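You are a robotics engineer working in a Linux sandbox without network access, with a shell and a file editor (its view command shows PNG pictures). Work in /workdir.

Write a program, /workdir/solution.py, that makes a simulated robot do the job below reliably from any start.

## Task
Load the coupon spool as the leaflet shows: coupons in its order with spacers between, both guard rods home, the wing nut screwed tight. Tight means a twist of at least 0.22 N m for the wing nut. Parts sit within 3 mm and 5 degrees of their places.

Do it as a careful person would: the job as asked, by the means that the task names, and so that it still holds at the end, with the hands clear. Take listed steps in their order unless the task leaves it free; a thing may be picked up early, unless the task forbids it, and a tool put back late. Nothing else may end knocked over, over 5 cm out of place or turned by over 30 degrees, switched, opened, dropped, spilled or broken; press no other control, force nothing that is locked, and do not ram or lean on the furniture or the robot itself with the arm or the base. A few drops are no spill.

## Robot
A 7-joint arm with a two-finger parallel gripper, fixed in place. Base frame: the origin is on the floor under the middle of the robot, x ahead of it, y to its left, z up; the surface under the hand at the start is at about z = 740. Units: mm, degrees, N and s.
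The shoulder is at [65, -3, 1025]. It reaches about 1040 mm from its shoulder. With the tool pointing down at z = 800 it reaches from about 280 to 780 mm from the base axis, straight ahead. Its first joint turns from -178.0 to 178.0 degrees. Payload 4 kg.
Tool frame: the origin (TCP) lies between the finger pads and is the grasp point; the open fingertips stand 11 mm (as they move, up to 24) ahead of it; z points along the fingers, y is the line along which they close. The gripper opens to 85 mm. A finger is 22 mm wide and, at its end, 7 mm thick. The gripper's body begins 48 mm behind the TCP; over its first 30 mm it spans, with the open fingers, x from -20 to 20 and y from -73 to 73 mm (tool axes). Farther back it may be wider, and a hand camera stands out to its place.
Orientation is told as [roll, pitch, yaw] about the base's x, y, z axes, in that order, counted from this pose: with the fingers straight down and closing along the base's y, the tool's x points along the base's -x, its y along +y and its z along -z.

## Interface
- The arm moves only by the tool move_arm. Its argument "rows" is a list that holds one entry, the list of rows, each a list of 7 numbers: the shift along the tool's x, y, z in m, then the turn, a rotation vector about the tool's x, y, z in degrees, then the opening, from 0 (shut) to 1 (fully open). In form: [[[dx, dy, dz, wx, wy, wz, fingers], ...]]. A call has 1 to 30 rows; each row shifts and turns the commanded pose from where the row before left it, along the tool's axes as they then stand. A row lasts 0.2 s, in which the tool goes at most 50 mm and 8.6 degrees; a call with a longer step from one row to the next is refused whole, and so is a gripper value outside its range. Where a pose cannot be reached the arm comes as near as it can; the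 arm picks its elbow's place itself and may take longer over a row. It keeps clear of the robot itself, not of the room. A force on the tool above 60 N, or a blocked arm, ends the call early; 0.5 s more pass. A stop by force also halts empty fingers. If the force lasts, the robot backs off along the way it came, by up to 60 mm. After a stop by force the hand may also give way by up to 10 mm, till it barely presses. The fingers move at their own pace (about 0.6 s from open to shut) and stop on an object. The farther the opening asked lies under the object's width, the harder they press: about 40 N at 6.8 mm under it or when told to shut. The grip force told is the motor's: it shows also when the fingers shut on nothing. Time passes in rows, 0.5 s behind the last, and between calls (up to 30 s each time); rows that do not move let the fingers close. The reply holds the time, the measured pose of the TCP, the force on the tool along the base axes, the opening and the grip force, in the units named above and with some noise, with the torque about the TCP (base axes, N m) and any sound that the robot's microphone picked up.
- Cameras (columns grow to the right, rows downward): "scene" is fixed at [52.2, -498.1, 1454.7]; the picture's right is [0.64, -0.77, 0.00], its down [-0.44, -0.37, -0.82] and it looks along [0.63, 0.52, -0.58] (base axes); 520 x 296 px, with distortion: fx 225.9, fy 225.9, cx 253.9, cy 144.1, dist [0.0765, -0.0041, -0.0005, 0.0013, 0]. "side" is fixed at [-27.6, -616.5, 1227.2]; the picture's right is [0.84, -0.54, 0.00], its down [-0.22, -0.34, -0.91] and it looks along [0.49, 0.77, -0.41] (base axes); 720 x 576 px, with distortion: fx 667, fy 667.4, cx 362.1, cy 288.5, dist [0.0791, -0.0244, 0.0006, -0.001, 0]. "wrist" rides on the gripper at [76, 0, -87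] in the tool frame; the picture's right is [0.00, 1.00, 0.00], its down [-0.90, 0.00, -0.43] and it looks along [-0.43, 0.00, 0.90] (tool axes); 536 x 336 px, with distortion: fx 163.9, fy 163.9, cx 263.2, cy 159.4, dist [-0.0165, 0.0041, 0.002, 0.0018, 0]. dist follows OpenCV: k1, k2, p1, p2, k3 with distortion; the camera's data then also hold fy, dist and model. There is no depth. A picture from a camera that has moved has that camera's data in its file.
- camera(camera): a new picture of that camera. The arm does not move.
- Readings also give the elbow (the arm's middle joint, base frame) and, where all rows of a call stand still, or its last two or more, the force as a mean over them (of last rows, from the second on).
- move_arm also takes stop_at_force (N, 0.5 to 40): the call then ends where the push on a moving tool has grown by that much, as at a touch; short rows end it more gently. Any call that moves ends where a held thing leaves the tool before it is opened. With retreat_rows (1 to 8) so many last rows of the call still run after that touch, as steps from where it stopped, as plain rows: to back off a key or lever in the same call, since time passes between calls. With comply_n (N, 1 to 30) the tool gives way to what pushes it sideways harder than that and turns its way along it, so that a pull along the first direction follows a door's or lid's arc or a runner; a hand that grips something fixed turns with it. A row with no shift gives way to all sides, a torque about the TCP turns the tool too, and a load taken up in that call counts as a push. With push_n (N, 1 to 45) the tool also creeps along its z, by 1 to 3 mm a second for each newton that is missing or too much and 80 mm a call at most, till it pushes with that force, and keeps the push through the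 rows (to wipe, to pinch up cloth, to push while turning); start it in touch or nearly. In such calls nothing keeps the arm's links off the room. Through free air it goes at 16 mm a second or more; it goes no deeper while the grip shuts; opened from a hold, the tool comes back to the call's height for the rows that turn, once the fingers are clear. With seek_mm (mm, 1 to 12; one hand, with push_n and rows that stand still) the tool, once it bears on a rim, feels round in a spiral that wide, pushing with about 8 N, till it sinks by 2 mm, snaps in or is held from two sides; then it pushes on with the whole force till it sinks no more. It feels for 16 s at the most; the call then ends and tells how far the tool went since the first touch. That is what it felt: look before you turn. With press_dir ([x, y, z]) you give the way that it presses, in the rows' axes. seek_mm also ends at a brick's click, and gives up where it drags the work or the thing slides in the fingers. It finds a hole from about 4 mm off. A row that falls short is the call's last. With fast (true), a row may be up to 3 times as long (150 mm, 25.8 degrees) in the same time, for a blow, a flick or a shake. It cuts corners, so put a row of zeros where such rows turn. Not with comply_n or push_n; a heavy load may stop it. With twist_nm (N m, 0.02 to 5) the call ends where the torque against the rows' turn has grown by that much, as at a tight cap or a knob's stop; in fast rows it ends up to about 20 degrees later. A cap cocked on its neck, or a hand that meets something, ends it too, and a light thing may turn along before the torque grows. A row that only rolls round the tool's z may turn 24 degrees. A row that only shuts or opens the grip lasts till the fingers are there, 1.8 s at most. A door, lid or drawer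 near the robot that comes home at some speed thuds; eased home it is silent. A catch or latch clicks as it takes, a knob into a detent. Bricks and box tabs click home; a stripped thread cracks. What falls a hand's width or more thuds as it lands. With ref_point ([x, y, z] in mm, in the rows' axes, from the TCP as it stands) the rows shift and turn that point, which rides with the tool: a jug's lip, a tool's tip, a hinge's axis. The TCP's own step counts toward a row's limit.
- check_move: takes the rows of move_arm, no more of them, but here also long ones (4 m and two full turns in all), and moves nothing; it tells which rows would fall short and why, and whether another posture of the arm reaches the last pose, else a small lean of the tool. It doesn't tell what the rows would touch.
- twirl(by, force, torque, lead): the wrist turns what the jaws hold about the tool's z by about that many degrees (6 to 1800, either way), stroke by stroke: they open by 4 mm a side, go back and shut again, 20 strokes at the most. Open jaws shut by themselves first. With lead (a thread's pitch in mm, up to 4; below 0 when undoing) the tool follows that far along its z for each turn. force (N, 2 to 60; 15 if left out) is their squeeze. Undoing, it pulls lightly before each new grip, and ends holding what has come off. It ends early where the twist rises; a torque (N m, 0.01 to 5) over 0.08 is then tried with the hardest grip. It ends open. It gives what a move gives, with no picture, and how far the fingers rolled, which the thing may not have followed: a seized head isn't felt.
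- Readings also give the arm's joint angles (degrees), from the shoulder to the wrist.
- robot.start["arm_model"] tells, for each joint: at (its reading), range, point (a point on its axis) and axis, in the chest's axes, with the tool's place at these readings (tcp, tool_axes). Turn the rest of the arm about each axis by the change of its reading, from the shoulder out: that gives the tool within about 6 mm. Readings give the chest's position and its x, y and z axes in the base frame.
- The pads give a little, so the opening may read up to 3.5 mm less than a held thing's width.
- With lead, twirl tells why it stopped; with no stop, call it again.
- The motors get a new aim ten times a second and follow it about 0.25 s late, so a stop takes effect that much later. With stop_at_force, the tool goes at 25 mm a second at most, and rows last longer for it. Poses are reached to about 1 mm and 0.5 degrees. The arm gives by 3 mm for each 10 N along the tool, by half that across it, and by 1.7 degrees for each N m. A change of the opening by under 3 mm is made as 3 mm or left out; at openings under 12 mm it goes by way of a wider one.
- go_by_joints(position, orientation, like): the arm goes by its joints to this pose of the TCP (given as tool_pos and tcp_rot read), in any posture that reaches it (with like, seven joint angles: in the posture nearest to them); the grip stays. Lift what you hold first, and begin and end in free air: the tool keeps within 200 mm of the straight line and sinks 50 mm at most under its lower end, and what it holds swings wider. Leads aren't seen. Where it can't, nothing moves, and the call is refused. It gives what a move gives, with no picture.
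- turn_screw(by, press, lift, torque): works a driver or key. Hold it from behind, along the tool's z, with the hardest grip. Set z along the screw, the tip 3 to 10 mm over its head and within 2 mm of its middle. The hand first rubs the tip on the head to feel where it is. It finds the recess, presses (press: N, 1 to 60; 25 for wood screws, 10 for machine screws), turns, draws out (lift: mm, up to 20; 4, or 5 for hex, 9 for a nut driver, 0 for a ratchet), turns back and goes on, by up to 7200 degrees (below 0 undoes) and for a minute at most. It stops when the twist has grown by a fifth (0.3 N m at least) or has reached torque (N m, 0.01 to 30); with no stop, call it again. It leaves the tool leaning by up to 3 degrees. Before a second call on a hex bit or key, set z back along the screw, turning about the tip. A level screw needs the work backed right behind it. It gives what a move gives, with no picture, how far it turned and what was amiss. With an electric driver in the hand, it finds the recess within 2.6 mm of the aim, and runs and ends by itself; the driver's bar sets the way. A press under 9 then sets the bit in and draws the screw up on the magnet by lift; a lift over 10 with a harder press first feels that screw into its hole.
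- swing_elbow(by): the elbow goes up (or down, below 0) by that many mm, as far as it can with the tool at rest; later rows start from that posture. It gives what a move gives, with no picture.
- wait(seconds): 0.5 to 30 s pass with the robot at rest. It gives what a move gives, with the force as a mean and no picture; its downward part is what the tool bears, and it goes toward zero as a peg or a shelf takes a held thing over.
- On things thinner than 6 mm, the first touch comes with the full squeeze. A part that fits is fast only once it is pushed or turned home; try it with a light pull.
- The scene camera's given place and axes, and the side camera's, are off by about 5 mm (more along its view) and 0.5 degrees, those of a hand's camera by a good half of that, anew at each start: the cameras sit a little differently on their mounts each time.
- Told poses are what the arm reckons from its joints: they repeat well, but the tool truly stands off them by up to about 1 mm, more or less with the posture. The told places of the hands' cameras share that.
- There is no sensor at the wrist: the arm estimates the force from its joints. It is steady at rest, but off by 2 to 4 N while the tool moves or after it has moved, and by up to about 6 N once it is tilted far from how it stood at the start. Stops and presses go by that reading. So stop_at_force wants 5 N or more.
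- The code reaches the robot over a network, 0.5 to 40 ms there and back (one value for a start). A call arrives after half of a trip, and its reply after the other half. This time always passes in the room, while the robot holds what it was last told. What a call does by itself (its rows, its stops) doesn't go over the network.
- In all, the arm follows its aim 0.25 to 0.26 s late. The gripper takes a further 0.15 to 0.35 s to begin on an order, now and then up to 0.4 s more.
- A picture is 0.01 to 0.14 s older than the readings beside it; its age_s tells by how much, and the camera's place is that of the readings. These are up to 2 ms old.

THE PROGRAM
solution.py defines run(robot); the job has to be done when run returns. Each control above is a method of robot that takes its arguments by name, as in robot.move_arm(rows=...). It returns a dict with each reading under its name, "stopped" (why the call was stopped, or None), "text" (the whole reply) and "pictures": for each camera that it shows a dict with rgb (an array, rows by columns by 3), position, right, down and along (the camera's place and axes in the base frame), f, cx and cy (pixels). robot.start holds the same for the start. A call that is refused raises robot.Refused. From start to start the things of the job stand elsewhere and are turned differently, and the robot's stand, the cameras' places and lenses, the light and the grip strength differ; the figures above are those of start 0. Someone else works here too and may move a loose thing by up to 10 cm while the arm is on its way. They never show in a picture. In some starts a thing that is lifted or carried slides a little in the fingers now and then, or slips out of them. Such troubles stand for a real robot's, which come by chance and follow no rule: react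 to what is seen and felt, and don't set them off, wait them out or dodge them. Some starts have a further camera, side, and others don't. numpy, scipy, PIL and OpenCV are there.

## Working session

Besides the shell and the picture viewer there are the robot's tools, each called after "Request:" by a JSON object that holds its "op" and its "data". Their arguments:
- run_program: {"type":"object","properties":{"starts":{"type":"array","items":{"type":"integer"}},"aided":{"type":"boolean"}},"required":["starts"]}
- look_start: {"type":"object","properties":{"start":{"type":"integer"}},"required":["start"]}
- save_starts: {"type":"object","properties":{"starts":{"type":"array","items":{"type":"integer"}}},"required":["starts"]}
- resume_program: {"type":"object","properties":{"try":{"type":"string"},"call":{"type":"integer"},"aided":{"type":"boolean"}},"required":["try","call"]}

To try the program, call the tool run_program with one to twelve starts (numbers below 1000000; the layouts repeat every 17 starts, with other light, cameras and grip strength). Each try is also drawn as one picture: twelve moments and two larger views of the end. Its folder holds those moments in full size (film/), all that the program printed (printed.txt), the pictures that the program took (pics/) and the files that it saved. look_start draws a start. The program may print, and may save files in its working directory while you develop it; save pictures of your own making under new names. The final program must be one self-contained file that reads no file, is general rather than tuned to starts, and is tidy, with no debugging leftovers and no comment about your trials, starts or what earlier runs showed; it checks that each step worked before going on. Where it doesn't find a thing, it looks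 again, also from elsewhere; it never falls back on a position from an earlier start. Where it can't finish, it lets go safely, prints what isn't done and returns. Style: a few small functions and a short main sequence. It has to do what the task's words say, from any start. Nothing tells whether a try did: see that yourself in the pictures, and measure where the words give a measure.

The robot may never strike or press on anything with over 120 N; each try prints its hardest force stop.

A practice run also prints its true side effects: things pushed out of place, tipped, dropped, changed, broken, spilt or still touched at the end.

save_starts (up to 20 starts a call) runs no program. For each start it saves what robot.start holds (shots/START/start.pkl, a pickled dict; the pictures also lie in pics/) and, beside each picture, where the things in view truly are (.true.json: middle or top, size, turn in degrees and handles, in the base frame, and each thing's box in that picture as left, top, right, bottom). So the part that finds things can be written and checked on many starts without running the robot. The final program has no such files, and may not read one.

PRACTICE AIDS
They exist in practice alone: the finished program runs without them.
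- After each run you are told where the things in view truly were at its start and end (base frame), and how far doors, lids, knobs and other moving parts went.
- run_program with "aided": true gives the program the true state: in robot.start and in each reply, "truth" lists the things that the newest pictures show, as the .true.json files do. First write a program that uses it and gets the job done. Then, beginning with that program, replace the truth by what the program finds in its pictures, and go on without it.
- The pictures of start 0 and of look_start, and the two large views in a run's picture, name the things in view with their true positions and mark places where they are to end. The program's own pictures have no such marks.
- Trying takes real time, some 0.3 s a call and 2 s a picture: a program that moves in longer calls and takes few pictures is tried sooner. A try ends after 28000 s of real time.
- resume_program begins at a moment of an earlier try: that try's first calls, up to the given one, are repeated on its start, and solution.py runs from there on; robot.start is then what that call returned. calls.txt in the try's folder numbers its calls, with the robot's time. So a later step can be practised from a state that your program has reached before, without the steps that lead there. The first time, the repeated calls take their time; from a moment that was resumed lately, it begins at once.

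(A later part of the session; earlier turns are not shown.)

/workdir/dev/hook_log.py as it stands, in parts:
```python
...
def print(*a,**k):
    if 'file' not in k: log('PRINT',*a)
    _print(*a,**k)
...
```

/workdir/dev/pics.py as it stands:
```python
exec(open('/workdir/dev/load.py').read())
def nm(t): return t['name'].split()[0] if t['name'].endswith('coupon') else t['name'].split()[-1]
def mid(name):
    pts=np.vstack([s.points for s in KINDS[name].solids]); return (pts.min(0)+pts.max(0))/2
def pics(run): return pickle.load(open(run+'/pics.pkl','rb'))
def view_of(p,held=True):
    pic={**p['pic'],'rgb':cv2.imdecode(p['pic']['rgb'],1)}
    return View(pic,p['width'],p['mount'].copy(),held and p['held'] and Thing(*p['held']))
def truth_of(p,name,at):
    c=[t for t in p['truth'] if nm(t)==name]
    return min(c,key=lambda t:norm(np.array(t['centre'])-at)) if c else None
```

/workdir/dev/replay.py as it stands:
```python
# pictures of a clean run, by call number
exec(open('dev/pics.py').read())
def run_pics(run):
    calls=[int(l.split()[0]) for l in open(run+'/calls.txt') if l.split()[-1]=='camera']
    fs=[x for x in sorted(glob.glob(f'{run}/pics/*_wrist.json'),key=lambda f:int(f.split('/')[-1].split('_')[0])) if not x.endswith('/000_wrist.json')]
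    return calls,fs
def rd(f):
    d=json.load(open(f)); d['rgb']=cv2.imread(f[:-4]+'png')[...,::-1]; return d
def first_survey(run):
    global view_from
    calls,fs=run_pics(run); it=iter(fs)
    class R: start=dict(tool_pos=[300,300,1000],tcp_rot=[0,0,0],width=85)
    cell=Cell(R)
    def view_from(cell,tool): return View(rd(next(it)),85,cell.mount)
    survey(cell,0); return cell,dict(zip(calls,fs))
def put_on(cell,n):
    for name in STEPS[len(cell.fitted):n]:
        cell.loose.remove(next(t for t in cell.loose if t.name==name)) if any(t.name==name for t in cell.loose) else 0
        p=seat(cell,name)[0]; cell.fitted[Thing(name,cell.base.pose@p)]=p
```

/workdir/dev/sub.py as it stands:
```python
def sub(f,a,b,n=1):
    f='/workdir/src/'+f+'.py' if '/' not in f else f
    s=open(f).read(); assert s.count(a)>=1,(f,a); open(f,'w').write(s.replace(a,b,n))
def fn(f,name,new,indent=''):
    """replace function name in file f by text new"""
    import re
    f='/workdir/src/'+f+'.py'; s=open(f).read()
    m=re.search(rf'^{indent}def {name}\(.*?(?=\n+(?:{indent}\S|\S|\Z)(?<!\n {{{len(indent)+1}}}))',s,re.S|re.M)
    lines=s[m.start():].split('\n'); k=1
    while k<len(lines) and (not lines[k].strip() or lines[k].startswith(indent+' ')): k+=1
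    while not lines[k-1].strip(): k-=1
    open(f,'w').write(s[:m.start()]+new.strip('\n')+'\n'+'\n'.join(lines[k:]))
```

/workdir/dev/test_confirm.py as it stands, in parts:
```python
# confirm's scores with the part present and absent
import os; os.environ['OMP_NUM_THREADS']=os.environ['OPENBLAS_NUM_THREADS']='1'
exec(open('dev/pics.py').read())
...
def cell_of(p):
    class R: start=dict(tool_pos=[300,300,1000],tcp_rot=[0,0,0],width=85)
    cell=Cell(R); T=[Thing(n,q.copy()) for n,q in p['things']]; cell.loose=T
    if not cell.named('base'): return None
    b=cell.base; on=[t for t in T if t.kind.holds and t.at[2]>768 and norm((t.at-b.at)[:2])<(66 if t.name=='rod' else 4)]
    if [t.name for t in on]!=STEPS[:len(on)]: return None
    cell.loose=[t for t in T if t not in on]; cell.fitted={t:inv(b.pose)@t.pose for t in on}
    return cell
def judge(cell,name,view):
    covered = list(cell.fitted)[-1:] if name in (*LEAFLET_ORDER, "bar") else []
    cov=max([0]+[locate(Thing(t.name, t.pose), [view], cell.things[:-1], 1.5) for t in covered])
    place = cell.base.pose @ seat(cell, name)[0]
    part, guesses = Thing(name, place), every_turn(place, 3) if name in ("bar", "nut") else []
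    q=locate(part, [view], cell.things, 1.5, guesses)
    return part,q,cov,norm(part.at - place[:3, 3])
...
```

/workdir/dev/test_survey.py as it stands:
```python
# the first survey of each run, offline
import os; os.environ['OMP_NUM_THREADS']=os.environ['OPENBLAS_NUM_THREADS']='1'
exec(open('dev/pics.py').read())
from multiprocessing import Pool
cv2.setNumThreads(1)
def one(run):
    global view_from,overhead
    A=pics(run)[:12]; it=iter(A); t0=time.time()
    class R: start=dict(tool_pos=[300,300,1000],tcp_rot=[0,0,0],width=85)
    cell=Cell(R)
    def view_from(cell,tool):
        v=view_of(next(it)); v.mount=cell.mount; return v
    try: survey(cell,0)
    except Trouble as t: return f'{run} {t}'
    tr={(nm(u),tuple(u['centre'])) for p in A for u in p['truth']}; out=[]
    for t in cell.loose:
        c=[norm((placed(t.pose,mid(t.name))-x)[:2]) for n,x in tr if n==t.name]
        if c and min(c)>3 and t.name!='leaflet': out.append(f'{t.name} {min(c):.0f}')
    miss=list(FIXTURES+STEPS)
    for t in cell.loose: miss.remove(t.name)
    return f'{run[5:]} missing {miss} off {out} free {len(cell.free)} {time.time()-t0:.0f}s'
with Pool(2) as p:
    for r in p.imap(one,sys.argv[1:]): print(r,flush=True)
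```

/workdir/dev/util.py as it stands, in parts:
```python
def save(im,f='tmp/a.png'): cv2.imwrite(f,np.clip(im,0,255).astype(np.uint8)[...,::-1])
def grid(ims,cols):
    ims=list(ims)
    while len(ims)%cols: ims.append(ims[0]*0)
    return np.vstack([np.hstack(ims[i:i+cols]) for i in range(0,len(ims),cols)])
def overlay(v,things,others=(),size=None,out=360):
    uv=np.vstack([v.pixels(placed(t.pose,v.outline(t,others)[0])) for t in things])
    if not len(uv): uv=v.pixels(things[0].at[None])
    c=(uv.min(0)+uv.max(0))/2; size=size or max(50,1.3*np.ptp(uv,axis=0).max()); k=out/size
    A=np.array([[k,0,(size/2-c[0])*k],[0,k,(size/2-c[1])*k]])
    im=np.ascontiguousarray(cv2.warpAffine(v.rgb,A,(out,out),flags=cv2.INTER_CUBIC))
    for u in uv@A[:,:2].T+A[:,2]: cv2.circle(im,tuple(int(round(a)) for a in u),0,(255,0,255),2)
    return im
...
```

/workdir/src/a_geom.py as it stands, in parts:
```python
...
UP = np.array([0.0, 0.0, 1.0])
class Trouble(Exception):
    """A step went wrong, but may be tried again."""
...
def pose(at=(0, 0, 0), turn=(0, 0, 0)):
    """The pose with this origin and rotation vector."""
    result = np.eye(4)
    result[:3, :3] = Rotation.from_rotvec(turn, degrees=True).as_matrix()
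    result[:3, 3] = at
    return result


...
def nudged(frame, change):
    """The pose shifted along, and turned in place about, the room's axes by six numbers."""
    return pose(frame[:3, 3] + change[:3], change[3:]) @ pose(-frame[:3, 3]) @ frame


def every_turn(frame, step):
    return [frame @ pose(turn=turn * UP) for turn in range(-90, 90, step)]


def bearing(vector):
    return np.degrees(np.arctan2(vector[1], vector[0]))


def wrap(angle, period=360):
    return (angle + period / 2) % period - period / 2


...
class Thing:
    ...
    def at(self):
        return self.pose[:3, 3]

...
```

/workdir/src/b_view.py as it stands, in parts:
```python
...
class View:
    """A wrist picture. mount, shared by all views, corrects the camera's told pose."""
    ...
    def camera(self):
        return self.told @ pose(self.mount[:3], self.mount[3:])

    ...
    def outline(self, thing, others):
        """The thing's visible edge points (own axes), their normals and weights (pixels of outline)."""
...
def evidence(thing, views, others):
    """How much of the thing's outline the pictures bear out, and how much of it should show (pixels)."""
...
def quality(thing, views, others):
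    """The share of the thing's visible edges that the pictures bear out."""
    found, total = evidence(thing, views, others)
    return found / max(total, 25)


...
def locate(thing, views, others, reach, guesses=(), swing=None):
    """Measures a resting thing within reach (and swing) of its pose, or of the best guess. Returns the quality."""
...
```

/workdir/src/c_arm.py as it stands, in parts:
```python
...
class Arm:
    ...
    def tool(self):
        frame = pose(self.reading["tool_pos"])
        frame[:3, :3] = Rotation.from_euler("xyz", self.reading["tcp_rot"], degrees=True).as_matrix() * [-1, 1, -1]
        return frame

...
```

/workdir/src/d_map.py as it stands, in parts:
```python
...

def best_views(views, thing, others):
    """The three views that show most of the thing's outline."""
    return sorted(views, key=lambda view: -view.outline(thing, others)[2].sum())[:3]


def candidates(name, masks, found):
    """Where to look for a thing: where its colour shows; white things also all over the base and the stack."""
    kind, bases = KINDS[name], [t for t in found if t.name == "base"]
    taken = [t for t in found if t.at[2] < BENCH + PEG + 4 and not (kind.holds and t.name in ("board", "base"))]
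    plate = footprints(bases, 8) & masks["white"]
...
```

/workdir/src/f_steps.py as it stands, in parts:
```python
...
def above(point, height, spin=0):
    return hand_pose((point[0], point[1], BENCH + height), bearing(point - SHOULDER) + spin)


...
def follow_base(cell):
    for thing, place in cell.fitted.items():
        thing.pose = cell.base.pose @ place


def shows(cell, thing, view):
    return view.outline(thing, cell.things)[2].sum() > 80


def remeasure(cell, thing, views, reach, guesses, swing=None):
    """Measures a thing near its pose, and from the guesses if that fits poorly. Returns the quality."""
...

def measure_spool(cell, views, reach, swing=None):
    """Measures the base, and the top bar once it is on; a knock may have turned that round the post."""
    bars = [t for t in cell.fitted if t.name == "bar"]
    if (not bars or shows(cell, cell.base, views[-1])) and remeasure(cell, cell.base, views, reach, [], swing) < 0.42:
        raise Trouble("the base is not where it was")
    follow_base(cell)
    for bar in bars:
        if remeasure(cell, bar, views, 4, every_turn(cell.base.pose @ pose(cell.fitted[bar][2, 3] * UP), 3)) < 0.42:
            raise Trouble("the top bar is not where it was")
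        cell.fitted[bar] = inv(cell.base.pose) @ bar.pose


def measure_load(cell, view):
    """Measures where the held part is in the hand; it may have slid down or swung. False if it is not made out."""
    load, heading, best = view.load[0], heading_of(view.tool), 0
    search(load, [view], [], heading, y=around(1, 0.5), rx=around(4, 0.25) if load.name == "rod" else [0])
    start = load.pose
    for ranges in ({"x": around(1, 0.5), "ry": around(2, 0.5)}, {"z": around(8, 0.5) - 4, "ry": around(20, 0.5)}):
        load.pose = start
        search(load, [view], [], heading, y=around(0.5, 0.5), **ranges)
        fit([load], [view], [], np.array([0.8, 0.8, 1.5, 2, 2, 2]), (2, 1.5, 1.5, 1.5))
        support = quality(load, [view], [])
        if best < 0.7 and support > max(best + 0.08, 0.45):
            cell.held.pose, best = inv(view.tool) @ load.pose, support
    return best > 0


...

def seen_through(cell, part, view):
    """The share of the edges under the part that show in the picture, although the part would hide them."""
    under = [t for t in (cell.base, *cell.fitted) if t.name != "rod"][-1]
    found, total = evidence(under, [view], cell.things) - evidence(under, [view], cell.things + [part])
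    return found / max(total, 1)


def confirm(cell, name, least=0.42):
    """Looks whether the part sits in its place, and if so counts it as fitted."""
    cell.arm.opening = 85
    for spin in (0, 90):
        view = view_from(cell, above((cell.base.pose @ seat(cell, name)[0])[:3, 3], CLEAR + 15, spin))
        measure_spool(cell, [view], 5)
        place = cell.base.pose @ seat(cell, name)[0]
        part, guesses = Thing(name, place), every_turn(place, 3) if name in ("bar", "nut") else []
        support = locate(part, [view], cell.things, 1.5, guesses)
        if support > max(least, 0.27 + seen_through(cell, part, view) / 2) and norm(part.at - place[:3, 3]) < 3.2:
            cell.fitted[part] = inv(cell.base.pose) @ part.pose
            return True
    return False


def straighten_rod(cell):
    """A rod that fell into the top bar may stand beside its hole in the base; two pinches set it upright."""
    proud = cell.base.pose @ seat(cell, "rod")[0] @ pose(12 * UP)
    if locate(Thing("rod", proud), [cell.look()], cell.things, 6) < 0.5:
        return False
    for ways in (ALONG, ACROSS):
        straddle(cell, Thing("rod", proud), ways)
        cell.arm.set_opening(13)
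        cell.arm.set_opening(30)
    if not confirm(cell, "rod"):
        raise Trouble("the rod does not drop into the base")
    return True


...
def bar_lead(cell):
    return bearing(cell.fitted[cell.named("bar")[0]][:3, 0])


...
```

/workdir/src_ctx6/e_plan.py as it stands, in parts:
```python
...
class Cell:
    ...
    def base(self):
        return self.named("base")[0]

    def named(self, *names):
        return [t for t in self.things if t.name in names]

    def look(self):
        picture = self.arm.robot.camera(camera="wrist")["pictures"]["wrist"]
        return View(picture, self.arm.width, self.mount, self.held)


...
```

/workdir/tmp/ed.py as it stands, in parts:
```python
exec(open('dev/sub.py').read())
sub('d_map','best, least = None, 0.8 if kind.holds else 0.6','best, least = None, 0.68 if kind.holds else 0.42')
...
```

View /workdir/tmp/a.png

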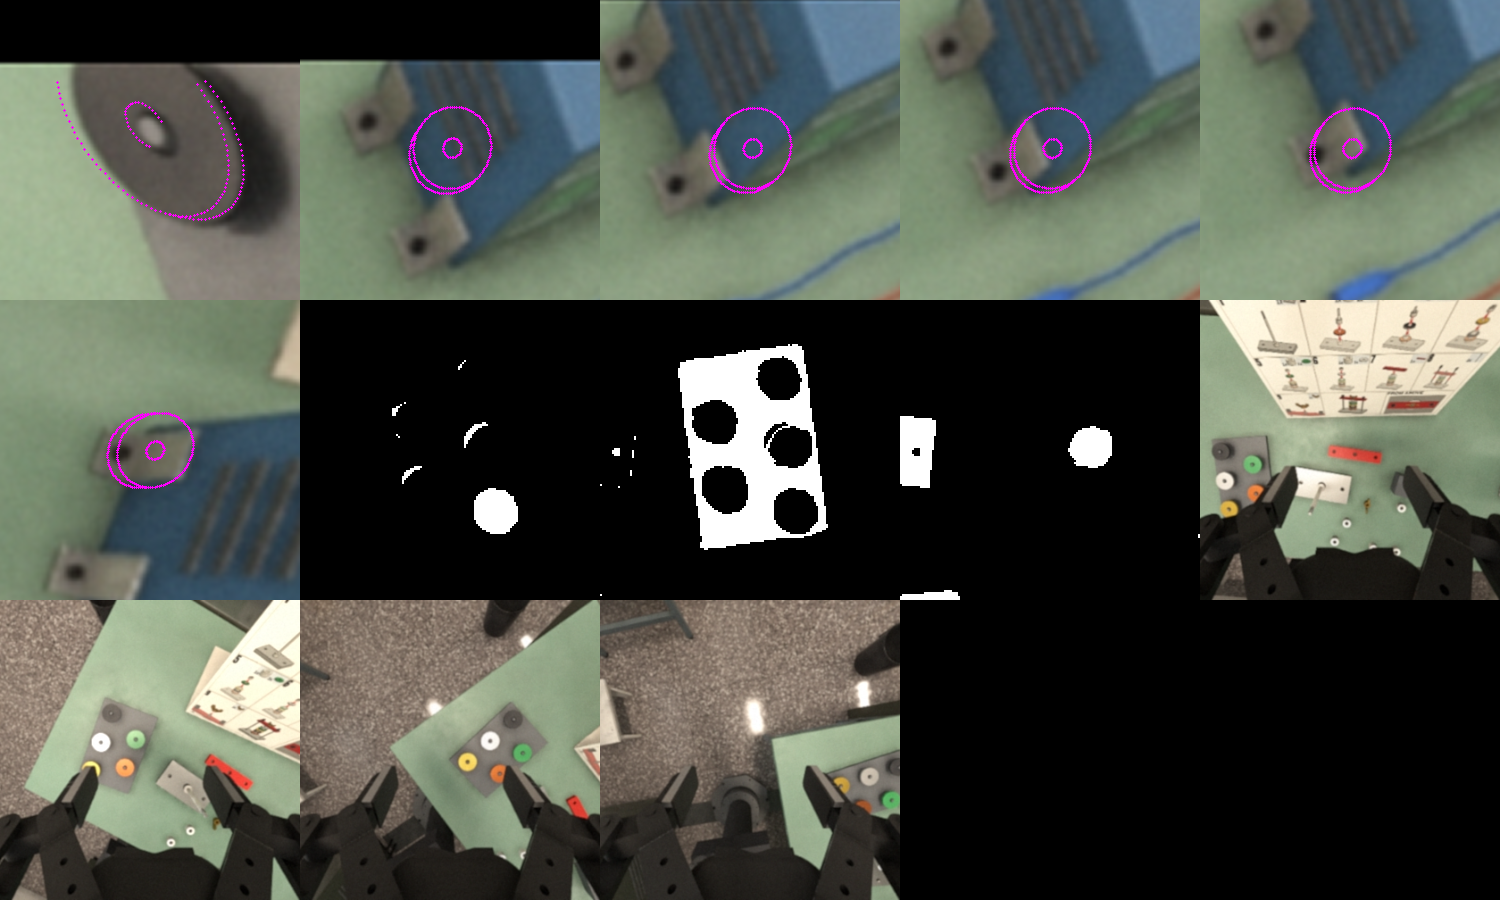

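```bash
cd /workdir; python3 - <<'E'
exec(open('dev/sub.py').read())
fn('f_steps','seen_through','''
def is_there(cell, part, view, reach, least):
    """Measures a part on the spool. True if its own edges show, and not those that it would hide."""
    guesses = every_turn(part.pose, 3) if part.name in ("bar", "nut") else []
    support = locate(part, [view], cell.things, reach, guesses)
    under = [t for t in (cell.base, *cell.fitted) if t.name != "rod"][-1]
    found, total = evidence(under, [view], cell.things) - evidence(under, [view], cell.things + [part])
    return support > max(least, 0.27 + 0.5 * found / max(total, 1))
''')
sub('f_steps','''        part, guesses = Thing(name, place), every_turn(place, 3) if name in ("bar", "nut") else []
        support = locate(part, [view], cell.things, 1.5, guesses)
        if support > max(least, 0.27 + seen_through(cell, part, view) / 2) and norm(part.at - place[:3, 3]) < 3.2:
''','''        part = Thing(name, place)
        if is_there(cell, part, view, 1.5, least) and norm(part.at - place[:3, 3]) < 3.2:
''')
sub('f_steps','''    if locate(Thing("rod", proud), [cell.look()], cell.things, 6) < 0.5:''','''    if not is_there(cell, Thing("rod", proud), cell.look(), 6, 0.5):''')
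fn('d_map','best_views','''
def best_views(views, thing, others):
    """The three views that show most of the thing's outline, and from steeply above."""
    def worth(view):
        sight = view.camera[:3, 3] - thing.at
        return view.outline(thing, others)[2].sum() * sight[2] / norm(sight)

    return sorted(views, key=worth)[-3:]
''')
E
awk '{printf "%s:%s:%s ", $1,$2,substr($4,1,3)}' runs/037_start107/calls.txt | cut -c4300-10500
```

```text
486.8:mov 321:493.6:mov 322:494.7:mov 323:496.0:mov 324:497.9:mov 325:497.9:cam 326:501.1:mov 327:501.1:cam 328:503.0:mov 329:503.0:cam 330:503.9:mov 331:505.9:mov 332:507.2:mov 333:509.1:mov 334:512.5:mov 335:512.5:cam 336:514.0:mov 337:515.1:mov 338:515.1:cam 339:516.3:mov 340:517.8:mov 341:518.7:mov 342:520.0:mov 343:522.5:mov 344:522.5:cam 345:524.7:mov 346:524.7:cam 347:526.7:mov 348:528.6:mov 349:528.6:cam 350:529.9:mov 351:531.2:mov 352:532.3:mov 353:533.4:mov 354:534.5:mov 355:535.6:mov 356:536.7:mov 357:537.8:mov 358:538.9:mov 359:540.0:mov 360:540.0:cam 361:545.8:mov 362:546.9:mov 363:548.0:mov 364:549.1:mov 365:550.2:mov 366:551.3:mov 367:552.4:mov 368:553.5:mov 369:554.6:mov 370:555.7:mov 371:556.8:mov 372:557.9:mov 373:559.0:mov 374:560.1:mov 375:561.2:mov 376:561.2:cam 377:566.9:mov 378:568.4:mov 379:569.5:mov 380:570.6:mov 381:571.8:mov 382:572.9:mov 383:574.0:mov 384:575.1:mov 385:576.2:mov 386:577.3:mov 387:578.3:wai 388:578.3:cam 389:579.6:mov 390:580.7:mov 391:581.8:mov 392:582.9:mov 393:584.6:mov 394:584.6:cam 395:590.5:mov 396:591.6:mov 397:592.7:mov 398:593.8:mov 399:594.9:mov 400:596.0:mov 401:597.1:mov 402:598.2:mov 403:599.4:mov 404:600.5:mov 405:601.6:mov 406:602.7:mov 407:603.8:mov 408:604.9:mov 409:606.0:mov 410:607.5:mov 411:607.5:cam 412:613.8:mov 413:615.1:mov 414:616.2:mov 415:617.3:mov 416:618.4:mov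 417:619.5:mov 418:620.6:mov 419:621.7:mov 420:622.8:mov 421:623.9:mov 422:625.0:mov 423:626.1:mov 424:627.2:mov 425:628.3:mov 426:629.4:mov 427:630.5:mov 428:631.6:mov 429:631.6:cam 430:637.3:mov 431:638.6:mov 432:639.7:mov 433:640.8:mov 434:641.9:mov 435:643.8:mov 436:644.9:mov 437:646.0:mov 438:647.1:mov 439:648.2:mov 440:649.3:mov 441:650.4:mov 442:651.5:mov 443:652.6:mov 444:654.7:mov 445:654.7:cam 446:660.3:mov 447:661.6:mov 448:662.7:mov 449:663.8:mov 450:665.0:mov 451:666.0:mov 452:667.2:mov 453:668.3:mov 454:669.4:mov 455:670.5:mov 456:671.6:mov 457:672.7:mov 458:673.8:mov 459:674.9:mov 460:676.4:mov 461:676.4:cam 462:682.1:mov 463:683.4:mov 464:684.5:mov 465:685.6:mov 466:686.7:mov 467:687.8:mov 468:688.9:mov 469:690.0:mov 470:691.1:mov 471:692.2:mov 472:693.3:mov 473:694.4:mov 474:695.5:mov 475:696.6:mov 476:697.9:mov 477:697.9:cam 478:703.6:mov 479:704.9:mov 480:706.0:mov 481:707.1:mov 482:708.2:mov 483:709.3:mov 484:710.4:mov 485:711.5:mov 486:712.6:mov 487:713.7:mov 488:714.8:mov 489:715.9:mov 490:717.0:mov 491:718.1:mov 492:719.7:mov 493:719.7:cam 494:725.6:mov 495:726.9:mov 496:728.0:mov 497:729.1:mov 498:730.2:mov 499:731.3:mov 500:732.4:mov 501:733.5:mov 502:734.6:mov 503:735.7:mov 504:736.8:mov 505:737.8:wai 506:737.8:cam 507:739.1:mov 508:740.1:wai 509:740.1:cam 510:741.9:mov 511:742.9:wai 512:742.9:cam 513:744.1:mov 514:745.1:wai 515:745.1:cam 516:746.4:mov 517:747.4:wai 518:747.4:cam 519:750.0:mov 520:750.0:cam 521:756.2:mov 522:757.9:mov 523:759.0:mov 524:760.0:wai 525:760.0:cam 526:761.3:mov 527:762.3:wai 528:762.3:cam 529:763.6:mov 530:764.6:wai 531:764.6:cam 532:765.9:mov 533:766.9:wai 534:766.9:cam 535:768.2:mov 536:769.2:wai 537:769.2:cam 538:770.5:mov 539:771.5:wai 540:771.5:cam 541:772.9:mov 542:773.9:wai 543:773.9:cam 544:775.2:mov 545:776.2:wai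 546:776.2:cam 547:777.5:mov 548:778.5:wai 549:778.5:cam 550:779.8:mov 551:780.8:wai 552:780.8:cam 553:782.1:mov 554:783.1:wai 555:783.1:cam 556:784.4:mov 557:785.4:wai 558:785.4:cam 559:786.7:mov 560:787.7:wai 561:787.7:cam 562:789.2:mov 563:789.2:cam 564:794.9:mov 565:796.2:mov 566:797.3:mov 567:798.3:wai 568:798.3:cam 569:799.6:mov 570:800.6:wai 571:800.6:cam 572:802.5:mov 573:803.5:wai 574:803.5:cam 575:804.8:mov 576:805.8:wai 577:805.8:cam 578:807.2:mov 579:808.2:wai 580:808.2:cam 581:809.5:mov 582:810.5:wai 583:810.5:cam 584:811.8:mov 585:812.8:wai 586:812.8:cam 587:814.1:mov 588:815.1:wai 589:815.1:cam 590:816.5:mov 591:817.5:wai 592:817.5:cam 593:818.8:mov 594:819.8:wai 595:819.8:cam 596:821.1:mov 597:822.1:wai 598:822.1:cam 599:823.4:mov 600:824.4:wai 601:824.4:cam 602:825.7:mov 603:825.7:cam 604:831.4:mov 605:832.7:mov 606:833.8:mov 607:834.8:wai 608:834.8:cam 609:836.0:mov 610:837.0:wai 611:837.0:cam 612:838.3:mov 613:839.3:wai 614:839.3:cam 615:840.6:mov 616:841.6:wai 617:841.6:cam 618:842.9:mov 619:843.9:wai 620:843.9:cam 621:845.3:mov 622:846.3:wai 623:846.3:cam 624:847.6:mov 625:848.6:wai 626:848.6:cam 627:850.4:mov 628:850.4:cam 629:854.7:mov 630:856.8:mov 631:859.5:mov 632:860.8:mov 633:864.3:mov 634:866.2:mov 635:866.2:cam 636:867.6:mov 637:868.9:mov 638:870.0:mov 639:871.0:wai 640:871.0:cam 641:872.3:mov 642:873.3:wai 643:873.3:cam 644:874.7:mov 645:875.7:wai 646:875.7:cam 647:877.0:mov 648:878.0:wai 649:878.0:cam 650:879.3:mov 651:880.3:wai 652:880.3:cam 653:881.6:mov 654:882.6:wai 655:882.6:cam 656:883.9:mov 657:884.9:wai 658:884.9:cam 659:886.8:mov 660:886.8:cam 661:892.3:mov 662:892.3:cam 663:894.9:mov 664:894.9:cam 665:897.4:mov 666:898.6:swi 667:898.7:cam 668:901.2:mov 669:902.3:swi 670:902.3:cam 671:905.1:mov 672:906.5:swi 673:906.5:cam 674:909.0:mov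 675:909.0:cam 676:911.5:mov 677:911.5:cam 678:914.0:mov 679:914.0:cam 680:916.6:mov 681:916.6:cam 682:924.7:mov 683:925.7:swi 684:925.7:cam 685:929.9:mov 686:929.9:cam 687:934.0:mov 688:935.1:swi 689:935.1:cam 690:939.8:mov 691:939.8:cam 692:944.4:mov 693:946.3:mov 694:946.3:cam 695:947.6:mov 696:948.9:mov 697:950.0:mov 698:951.0:wai 699:951.0:cam 700:952.2:mov 701:953.2:wai 702:953.2:cam 703:954.5:mov 704:955.5:wai 705:955.5:cam 706:956.8:mov 707:957.8:wai 708:957.8:cam 709:959.1:mov 710:960.1:wai 711:960.1:cam 712:961.4:mov 713:962.4:wai 714:962.4:cam 715:963.9:mov 716:963.9:cam 717:967.0:mov 718:968.9:mov 719:971.4:mov 720:972.5:mov 721:974.9:mov 722:976.8:mov 723:976.8:cam 724:978.6:mov 725:979.9:mov 726:981.0:mov 727:982.0:wai 728:982.0:cam 729:983.3:mov 730:984.3:wai 731:984.3:cam 732:985.8:mov 733:986.8:wai 734:987.9:mov 735:989.4:mov 
```

```bash
cd /workdir; ls -d runs/0[23]*/pics.pkl | wc -l; (timeout 570 python3 dev/test_survey.py $(for d in runs/036_start* runs/033_start*; do [ -f $d/pics.pkl ] && [ $d != runs/036_start97 ] && echo $d; done))
```

```text
51
036_start100 missing [] off [] free 109 19s
036_start101 missing [] off [] free 105 21s
036_start85 missing [] off [] free 158 27s
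036_start88 missing [] off [] free 122 18s
036_start89 missing [] off ['holder 3', 'rod 5'] free 94 21s
036_start90 missing [] off [] free 100 19s
036_start91 missing [] off [] free 158 22s
036_start92 missing [] off [] free 114 22s
036_start93 missing [] off [] free 109 23s
036_start99 missing [] off [] free 105 27s
033_start69 missing [] off [] free 98 19s
033_start70 missing [] off [] free 114 19s
033_start76 missing [] off ['nut 3'] free 105 20s
033_start77 missing [] off [] free 94 22s
033_start78 missing [] off [] free 111 22s
033_start79 missing [] off ['rod 3'] free 121 27s
033_start82 missing [] off [] free 105 25s
033_start83 missing [] off [] free 106 23s
```

```bash
cd /workdir; python3 - <<'E'
exec(open('dev/replay.py').read())
cell,F=first_survey('runs/037_start102'); print(len(cell.loose))
cell,F=first_survey('runs/037_start107')
put_on(cell,14); T=[]; nut=cell.named('nut')[0]
cell.base.pose=pose((499,428,740),(0,0,-55+180*(cell.base.pose[0,0]<0)));follow_base(cell)
cell.fitted[nut]=pose(135.5*UP); follow_base(cell)
for c in (563,603,628,635,660,691,694,716):
    view=View(rd(F[c]),54 if c!=691 else 85,cell.mount); measure_spool(cell,[view],4,20)
    q=locate(nut, [view], cell.things, 1, every_turn(nut.pose, 6)); print(c,q,nut.at,cell.base.at,bar_lead(cell))
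    T.append(overlay(view,[nut],cell.things,size=90,out=360))
save(grid(T,4))
E
```

```text
18
563 0.5485742015979339 [495.65 432.24 875.5 ] [495.22 434.26 740.  ] 0.19195996895740303
603 0.6910690051224334 [498.49 427.94 875.5 ] [496.33 431.65 740.  ] -0.467289889626367
628 0.7169553190937186 [497.77 427.66 875.5 ] [497.86 427.76 740.  ] -1.684129014455441
635 0.6859465737537025 [498.37 427.83 875.5 ] [497.77 427.43 740.  ] 0.9610610246181764
660 0.3488231013789777 [495.33 431.44 875.5 ] [494.84 433.68 740.  ] -0.44605190046995735
691 0.6396897517979042 [497.95 427.75 875.5 ] [497.62 427.45 740.  ] -0.18318641206722747
694 0.6414711418080467 [498.14 427.   875.5 ] [498.64 427.38 740.  ] -0.4587676018539161
716 0.6418710958686041 [498.47 427.91 875.5 ] [497.87 427.21 740.  ] -1.2498951230096884
```

View /workdir/tmp/a.png

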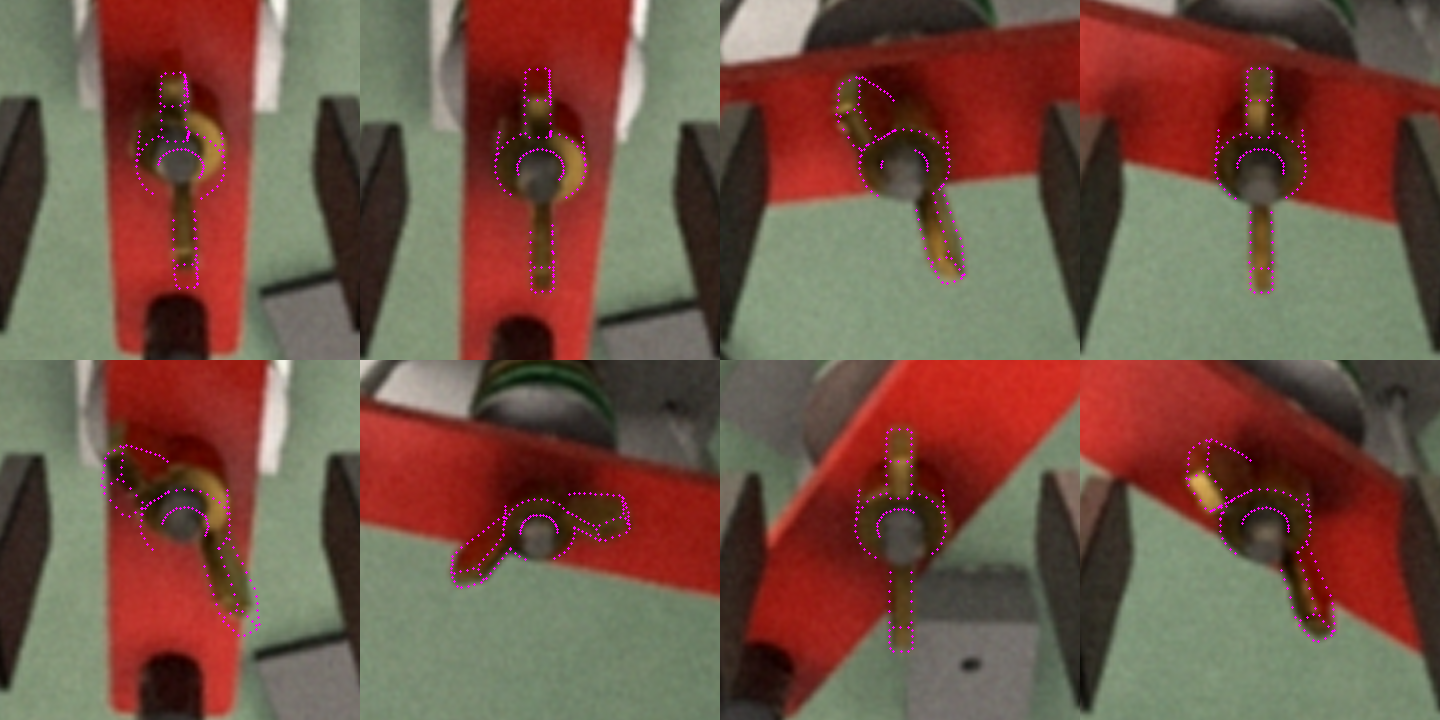

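```bash
cd /workdir; cat > dev/t.py <<'E'
exec(open('dev/replay.py').read())
cell,F=first_survey('runs/037_start107')
put_on(cell,14); T=[]; nut=cell.named('nut')[0]
cell.fitted[nut]=pose(135.5*UP)
pickle.dump((cell.mount,[(t.name,t.pose) for t in cell.loose],[(t.name,p) for t,p in cell.fitted.items()],F),open('tmp/c107.pkl','wb'))
for c in (563,603,660):
    cell.base.pose=pose((498,427.5,740),(0,0,-56+180*(cell.base.pose[0,0]<0)));follow_base(cell)
    view=View(rd(F[c]),54,cell.mount); print(view.outline(cell.base,cell.things)[2].sum()); measure_spool(cell,[view],4,20)
    print(c,cell.base.at,quality(cell.base,[view],cell.things),cell.named('bar')[0].at)
    T.append(overlay(view,[cell.base,cell.named('bar')[0]],cell.things,size=260,out=600))
save(grid(T,3))
E
python3 dev/t.py
```

```text
298.9802190015998
563 [498.64 428.46 740.  ] 0.7348203721736755 [498.97 427.65 865.5 ]
302.35867923276237
603 [498.48 428.14 740.  ] 0.7412645553731092 [498.92 427.63 865.5 ]
299.34160446287
660 [498.27 428.   740.  ] 0.7459742076334429 [498.58 427.78 865.5 ]
```

View /workdir/tmp/a.png

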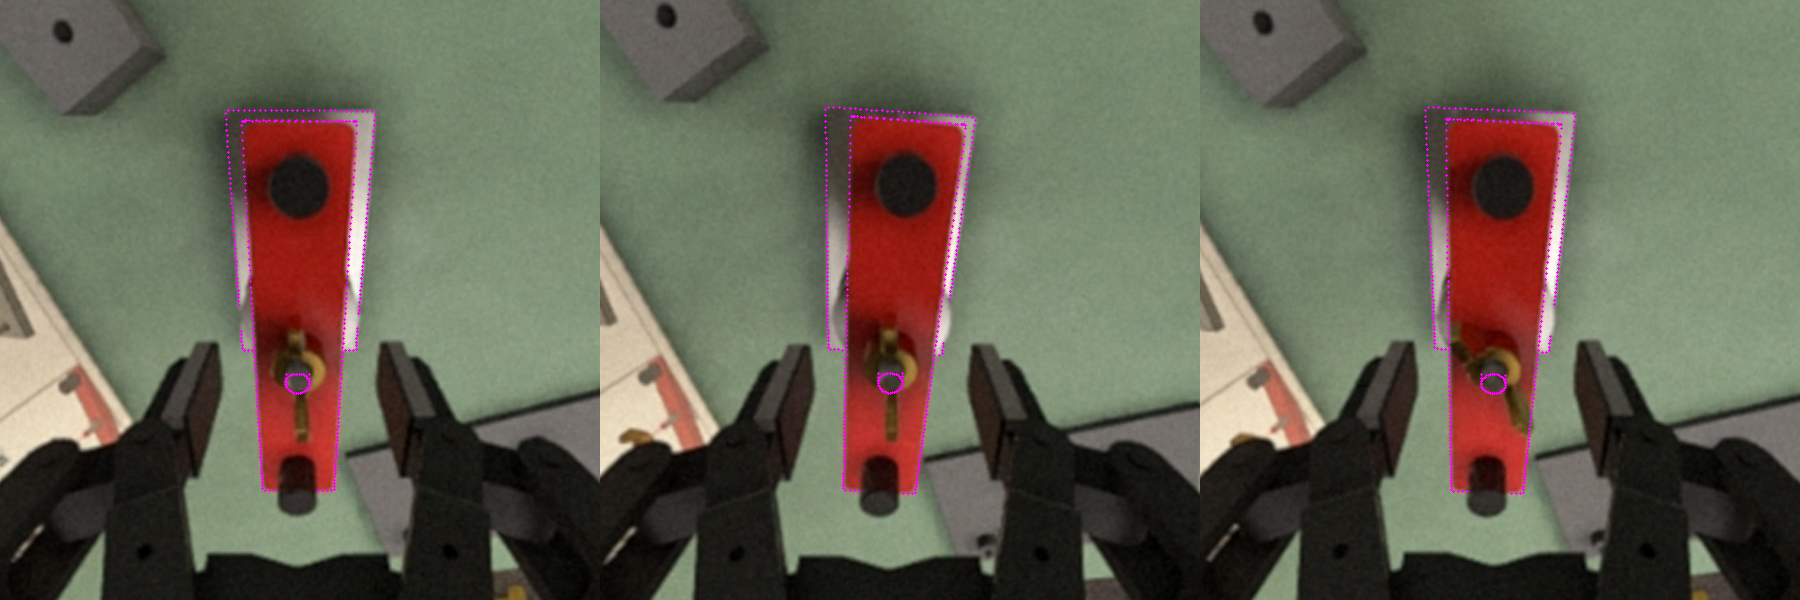

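```bash
cd /workdir; python3 - <<'E'
exec(open('dev/sub.py').read())
fn('f_steps','measure_spool','''
def measure_spool(cell, views, reach, swing=None):
    """Measures the base. The top bar, once on, shows best where the post is; a knock may have turned it round."""
    base, bars = cell.base, [t for t in cell.fitted if t.name == "bar"]
    for bar in bars:
        if remeasure(cell, bar, views, reach, every_turn(bar.pose, 3), swing) < 0.42:
            raise Trouble("the top bar is not where it was")
        base.pose[:2, 3] = bar.at[:2]
    if not bars or any(shows(cell, base, view) for view in views):
        if remeasure(cell, base, views, 1 if bars else reach, [], swing or reach) < 0.42:
            raise Trouble("the base is not where it was")
    cell.fitted.update({bar: inv(base.pose) @ bar.pose for bar in bars})
    follow_base(cell)
''')
E
cat > dev/test_spool.py <<'E'
import os; os.environ['OMP_NUM_THREADS']=os.environ['OPENBLAS_NUM_THREADS']='1'
src=open('dev/test_confirm.py').read().split('def judge')[0]; exec(src)
new=measure_spool
s=open('src_ctx6/f_steps.py').read(); exec(s[s.index('def measure_spool'):s.index('def measure_load')]); old=measure_spool
def one(run):
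    out=[]; rng=np.random.default_rng(0)
    P=[p for p in pics(run)[12:] if p['things'] and p['truth'] and cell_of(p) and len(cell_of(p).fitted)>=11]
    for p in P[::3]:
        v=view_of(p); c=cell_of(p); d=np.r_[rng.normal(0,1,2),0,0,0,rng.normal(0,1.5)]
        if norm((v.tool[:3,3]-c.base.at)[:2])>(150 if p['held'] else 70) or v.tool[2,3]>1100 or (not p['held'] and v.tool[2,3]>960): continue
        t=truth_of(p,'base',c.base.at); b=truth_of(p,'bar',c.base.at)
        if not t or not b: continue
        row=[]
        for f in (old,new):
            c=cell_of(p); c.base.pose=nudged(c.base.pose,d); follow_base(c)
            try: f(c,[v],*((4,20) if len(c.fitted)==14 else (8,))); bar=c.named('bar')[0]; row+=[norm(c.base.at[:2]-t['centre'][:2]),abs(wrap(bearing(c.base.pose[:3,0])-t['yaw'],180)),norm(bar.at[:2]-b['centre'][:2]),abs(wrap(bearing(bar.pose[:3,0])-b['yaw'],180))]
            except Trouble: row+=[99]*4
        out.append((run,p['call'],len(c.fitted),row))
    return out
with Pool(2) as p: R=[r for o in p.imap(one,sys.argv[1:]) for r in o]
A=np.array([r[3] for r in R]); print(len(A)); print(np.percentile(A,[50,90,99,100],axis=0))
for r in R:
    if max(r[3][0],r[3][4])>3 or max(r[3][1],r[3][5],r[3][7])>2: print(r[:3],np.array(r[3]))
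E
time python3 dev/test_spool.py $(for d in runs/036_start* runs/033_start*; do [ -f $d/pics.pkl ] && echo $d; done)
```

```text
448
[[0.68 0.21 0.65 0.2  0.67 0.21 0.66 0.2 ]
 [1.76 0.43 1.55 0.44 1.73 0.43 1.55 0.44]
 [3.38 0.61 4.23 0.58 3.38 0.6  4.23 0.56]
 [3.63 0.92 4.42 0.74 3.64 0.92 4.42 0.76]]
('runs/036_start99', 600, 14) [3.08 0.39 0.57 0.29 0.19 0.44 0.52 0.35]
('runs/033_start83', 360, 11) [3.37 0.15 3.8  0.01 3.37 0.15 3.8  0.  ]
('runs/033_start83', 385, 12) [3.28 0.03 4.31 0.03 3.3  0.03 4.31 0.03]
('runs/033_start83', 411, 13) [3.12 0.18 4.13 0.04 3.12 0.18 4.13 0.04]
('runs/033_start83', 422, 14) [3.16 0.11 4.28 0.03 3.16 0.11 4.28 0.03]
('runs/033_start83', 563, 14) [3.27 0.05 3.25 0.2  3.27 0.05 2.91 0.21]
('runs/033_start83', 593, 14) [3.63 0.09 4.17 0.18 3.63 0.09 4.17 0.18]
('runs/033_start83', 602, 14) [3.2  0.08 4.13 0.2  3.19 0.07 4.13 0.19]
('runs/033_start83', 611, 14) [3.03 0.17 3.96 0.2  3.   0.16 3.96 0.2 ]
('runs/033_start83', 630, 14) [3.4  0.04 3.72 0.14 3.4  0.04 3.72 0.15]
('runs/033_start83', 639, 14) [3.43 0.03 4.28 0.18 3.43 0.03 4.28 0.16]
('runs/033_start83', 648, 14) [3.02 0.92 4.   0.11 3.   0.92 4.   0.11]
('runs/033_start83', 676, 14) [3.21 0.04 4.04 0.32 3.21 0.05 4.04 0.32]
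('runs/033_start83', 690, 14) [3.34 0.03 4.42 0.49 3.34 0.03 4.42 0.5 ]
('runs/033_start83', 699, 14) [3.42 0.21 3.92 0.05 3.64 0.26 3.91 0.25]
('runs/033_start83', 708, 14) [3.04 0.12 3.64 0.45 3.05 0.13 3.64 0.46]
('runs/033_start83', 722, 14) [3.57 0.01 4.28 0.17 3.57 0.01 4.28 0.16]
('runs/033_start83', 731, 14) [3.15 0.03 3.74 0.05 3.14 0.02 3.75 0.05]
real	1m41.375s
user	3m12.045s
sys	0m0.362s
```

```bash
cd /workdir; awk '{printf "%s:%s:%s ", $1,$2,substr($4,1,3)}' runs/037_start109/calls.txt | cut -c3300-4500; cat > dev/t.py <<'E'
exec(open('dev/replay.py').read())
cell,F=first_survey('runs/037_start109')
put_on(cell,13); T=[]; h=cell.named('holder')[0]; print(h.at,bearing(h.pose[:3,0]))
for c in [c for c in F if 260<c<330]:
    view=View(rd(F[c]),58,cell.mount)
    if norm((h.at - view.tool[:3, 3])[:2]) < 280 and shows(cell, h, view) and view.tool[2,3]<1000:
        t=Thing('holder',h.pose); q=locate(t,[view],[t for t in cell.things if t is not h],5); print(c,q,t.at)
        im=overlay(view,[t],cell.things,size=220,out=300); cv2.putText(im,f'{c} {q:.2f}',(3,14),0,.45,(255,255,0),1);T.append(im)
save(grid(T,5))
E
python3 dev/t.py
```

```text
5.9:cam 249:377.3:mov 250:378.5:mov 251:378.5:cam 252:379.7:mov 253:386.5:mov 254:387.4:mov 255:388.7:mov 256:390.2:mov 257:390.3:cam 258:400.1:mov 259:400.1:cam 260:401.1:mov 261:401.1:cam 262:402.1:mov 263:404.0:mov 264:405.1:mov 265:407.1:mov 266:411.3:mov 267:411.3:cam 268:412.9:mov 269:414.1:mov 270:414.1:cam 271:415.3:mov 272:422.2:mov 273:423.3:mov 274:424.6:mov 275:426.6:mov 276:426.6:cam 277:429.6:mov 278:429.6:cam 279:434.1:mov 280:434.2:cam 281:436.7:mov 282:436.7:cam 283:439.3:mov 284:440.1:swi 285:440.1:cam 286:442.7:mov 287:444.0:swi 288:444.0:cam 289:446.8:mov 290:447.6:swi 291:447.6:cam 292:450.1:mov 293:451.0:swi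 294:451.0:cam 295:453.5:mov 296:453.6:cam 297:456.1:mov 298:456.1:cam 299:458.7:mov 300:458.7:cam 301:466.9:mov 302:468.1:swi 303:468.1:cam 304:472.2:mov 305:472.3:cam 306:476.4:mov 307:477.6:swi 308:477.6:cam 309:484.5:mov 310:484.5:cam 311:489.0:mov 312:490.3:swi 313:490.4:cam 314:493.9:mov 315:493.9:cam 316:495.9:mov 317:495.9:cam 318:497.3:mov 319:499.3:mov 320:500.4:mov 321:502.3:mov 322:507.8:mov 323:507.9:cam 324:509.4:mov 325:510.5:mov 326:510.5:cam 327:511.8:mov 328:513.3:mov 329:514.4:mov 330:515.8:mov 331:518.1:mov 332:518.1:cam 333:520.3:mov 334
[599.16 370.46 740.  ] -55.3097504445371
261 0.5672829890696631 [599.56 371.05 740.  ]
276 0.5886893436549508 [598.33 370.5  740.  ]
278 0.30362951325305193 [598.21 370.67 740.  ]
305 0.7786402644529036 [599.02 370.71 740.  ]
310 0.7206251680069835 [598.92 370.53 740.  ]
313 0.8458702215180272 [599.9  368.91 740.  ]
315 0.7079793679574868 [599.   370.13 740.  ]
317 0.5607192439724381 [604.26 370.82 740.  ]
326 0.7712571352700575 [598.79 371.13 740.  ]
```

View /workdir/tmp/a.png

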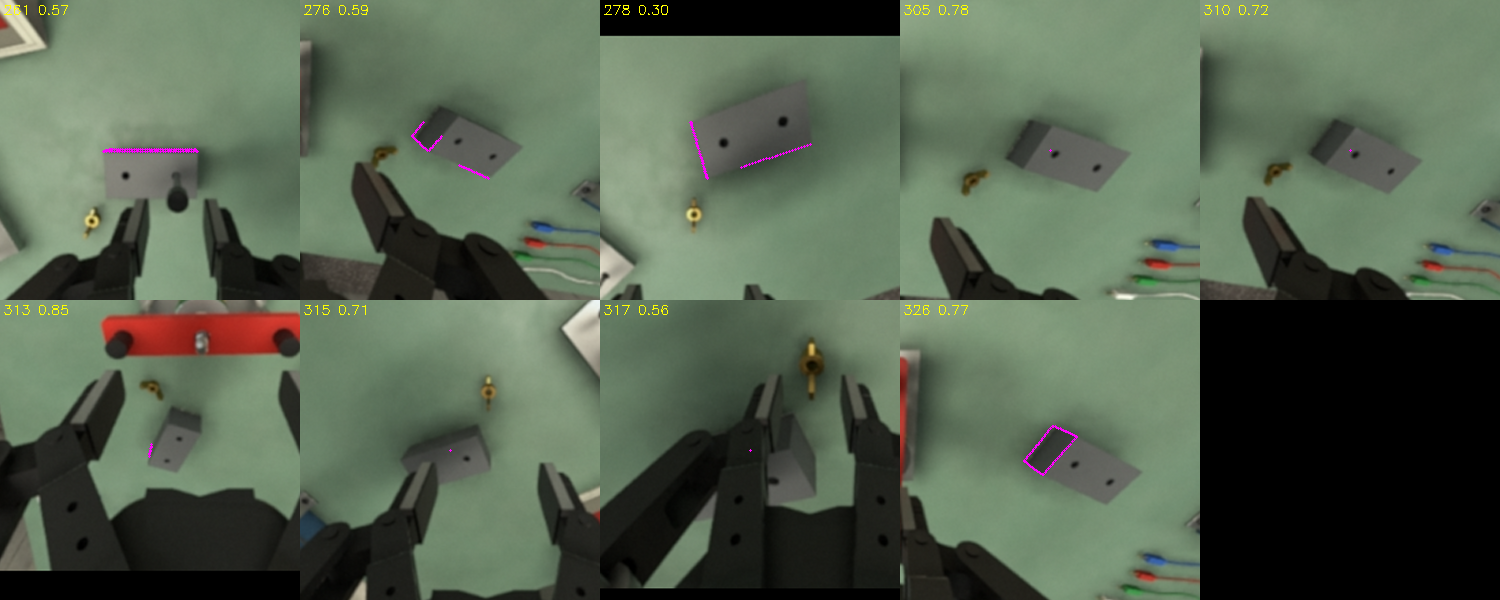

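```bash
cd /workdir; cat > dev/test_tall.py <<'E'
import os; os.environ['OMP_NUM_THREADS']=os.environ['OPENBLAS_NUM_THREADS']='1'
src=open('dev/test_confirm.py').read().split('def judge')[0]; exec(src)
def one(run):
    out=[]; rng=np.random.default_rng(0)
    for p in pics(run)[12:110]:
        if p['held'] or not p['things'] or p['width']>80 and 0: continue
        c=cell_of(p); v=view_of(p)
        if not c or not 900<v.tool[2,3]<1000 or norm((v.tool[:3,3]-c.base.at)[:2])<70: continue
        for tall in c.named('base','holder'):
            if norm((tall.at - v.tool[:3, 3])[:2]) < 280 and shows(c, tall, v):
                O=[t for t in c.things if t is not tall]; a=rng.uniform(0,7); d=rng.uniform(20,100)*np.array([np.cos(a),np.sin(a),0])
                m=Thing(tall.name,pose(d)@tall.pose)
                out.append((tall.name,locate(Thing(tall.name,tall.pose),[v],O,5),locate(m,[v],O,5) if v.outline(m,O)[2].sum()>80 else 0,run,p['call']))
    return out
with Pool(2) as p: R=[r for o in p.imap(one,sys.argv[1:]) for r in o]
for n in ('base','holder'):
    A=np.array([r[1:3] for r in R if r[0]==n]); print(n,len(A),np.sort(A[:,0])[:8],np.percentile(A[:,1],[50,75,90,95,99]))
E
time python3 dev/test_tall.py $(for d in runs/036_start* runs/033_start* runs/031_start*; do [ -f $d/pics.pkl ] && echo $d; done)
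```

```text
base 218 [0.74 0.76 0.78 0.78 0.78 0.79 0.79 0.81] [0.2  0.33 0.44 0.53 0.69]
holder 156 [0.42 0.45 0.46 0.47 0.47 0.51 0.51 0.52] [0.11 0.21 0.32 0.4  0.6 ]
real	0m31.193s
user	0m59.621s
sys	0m0.713s
```

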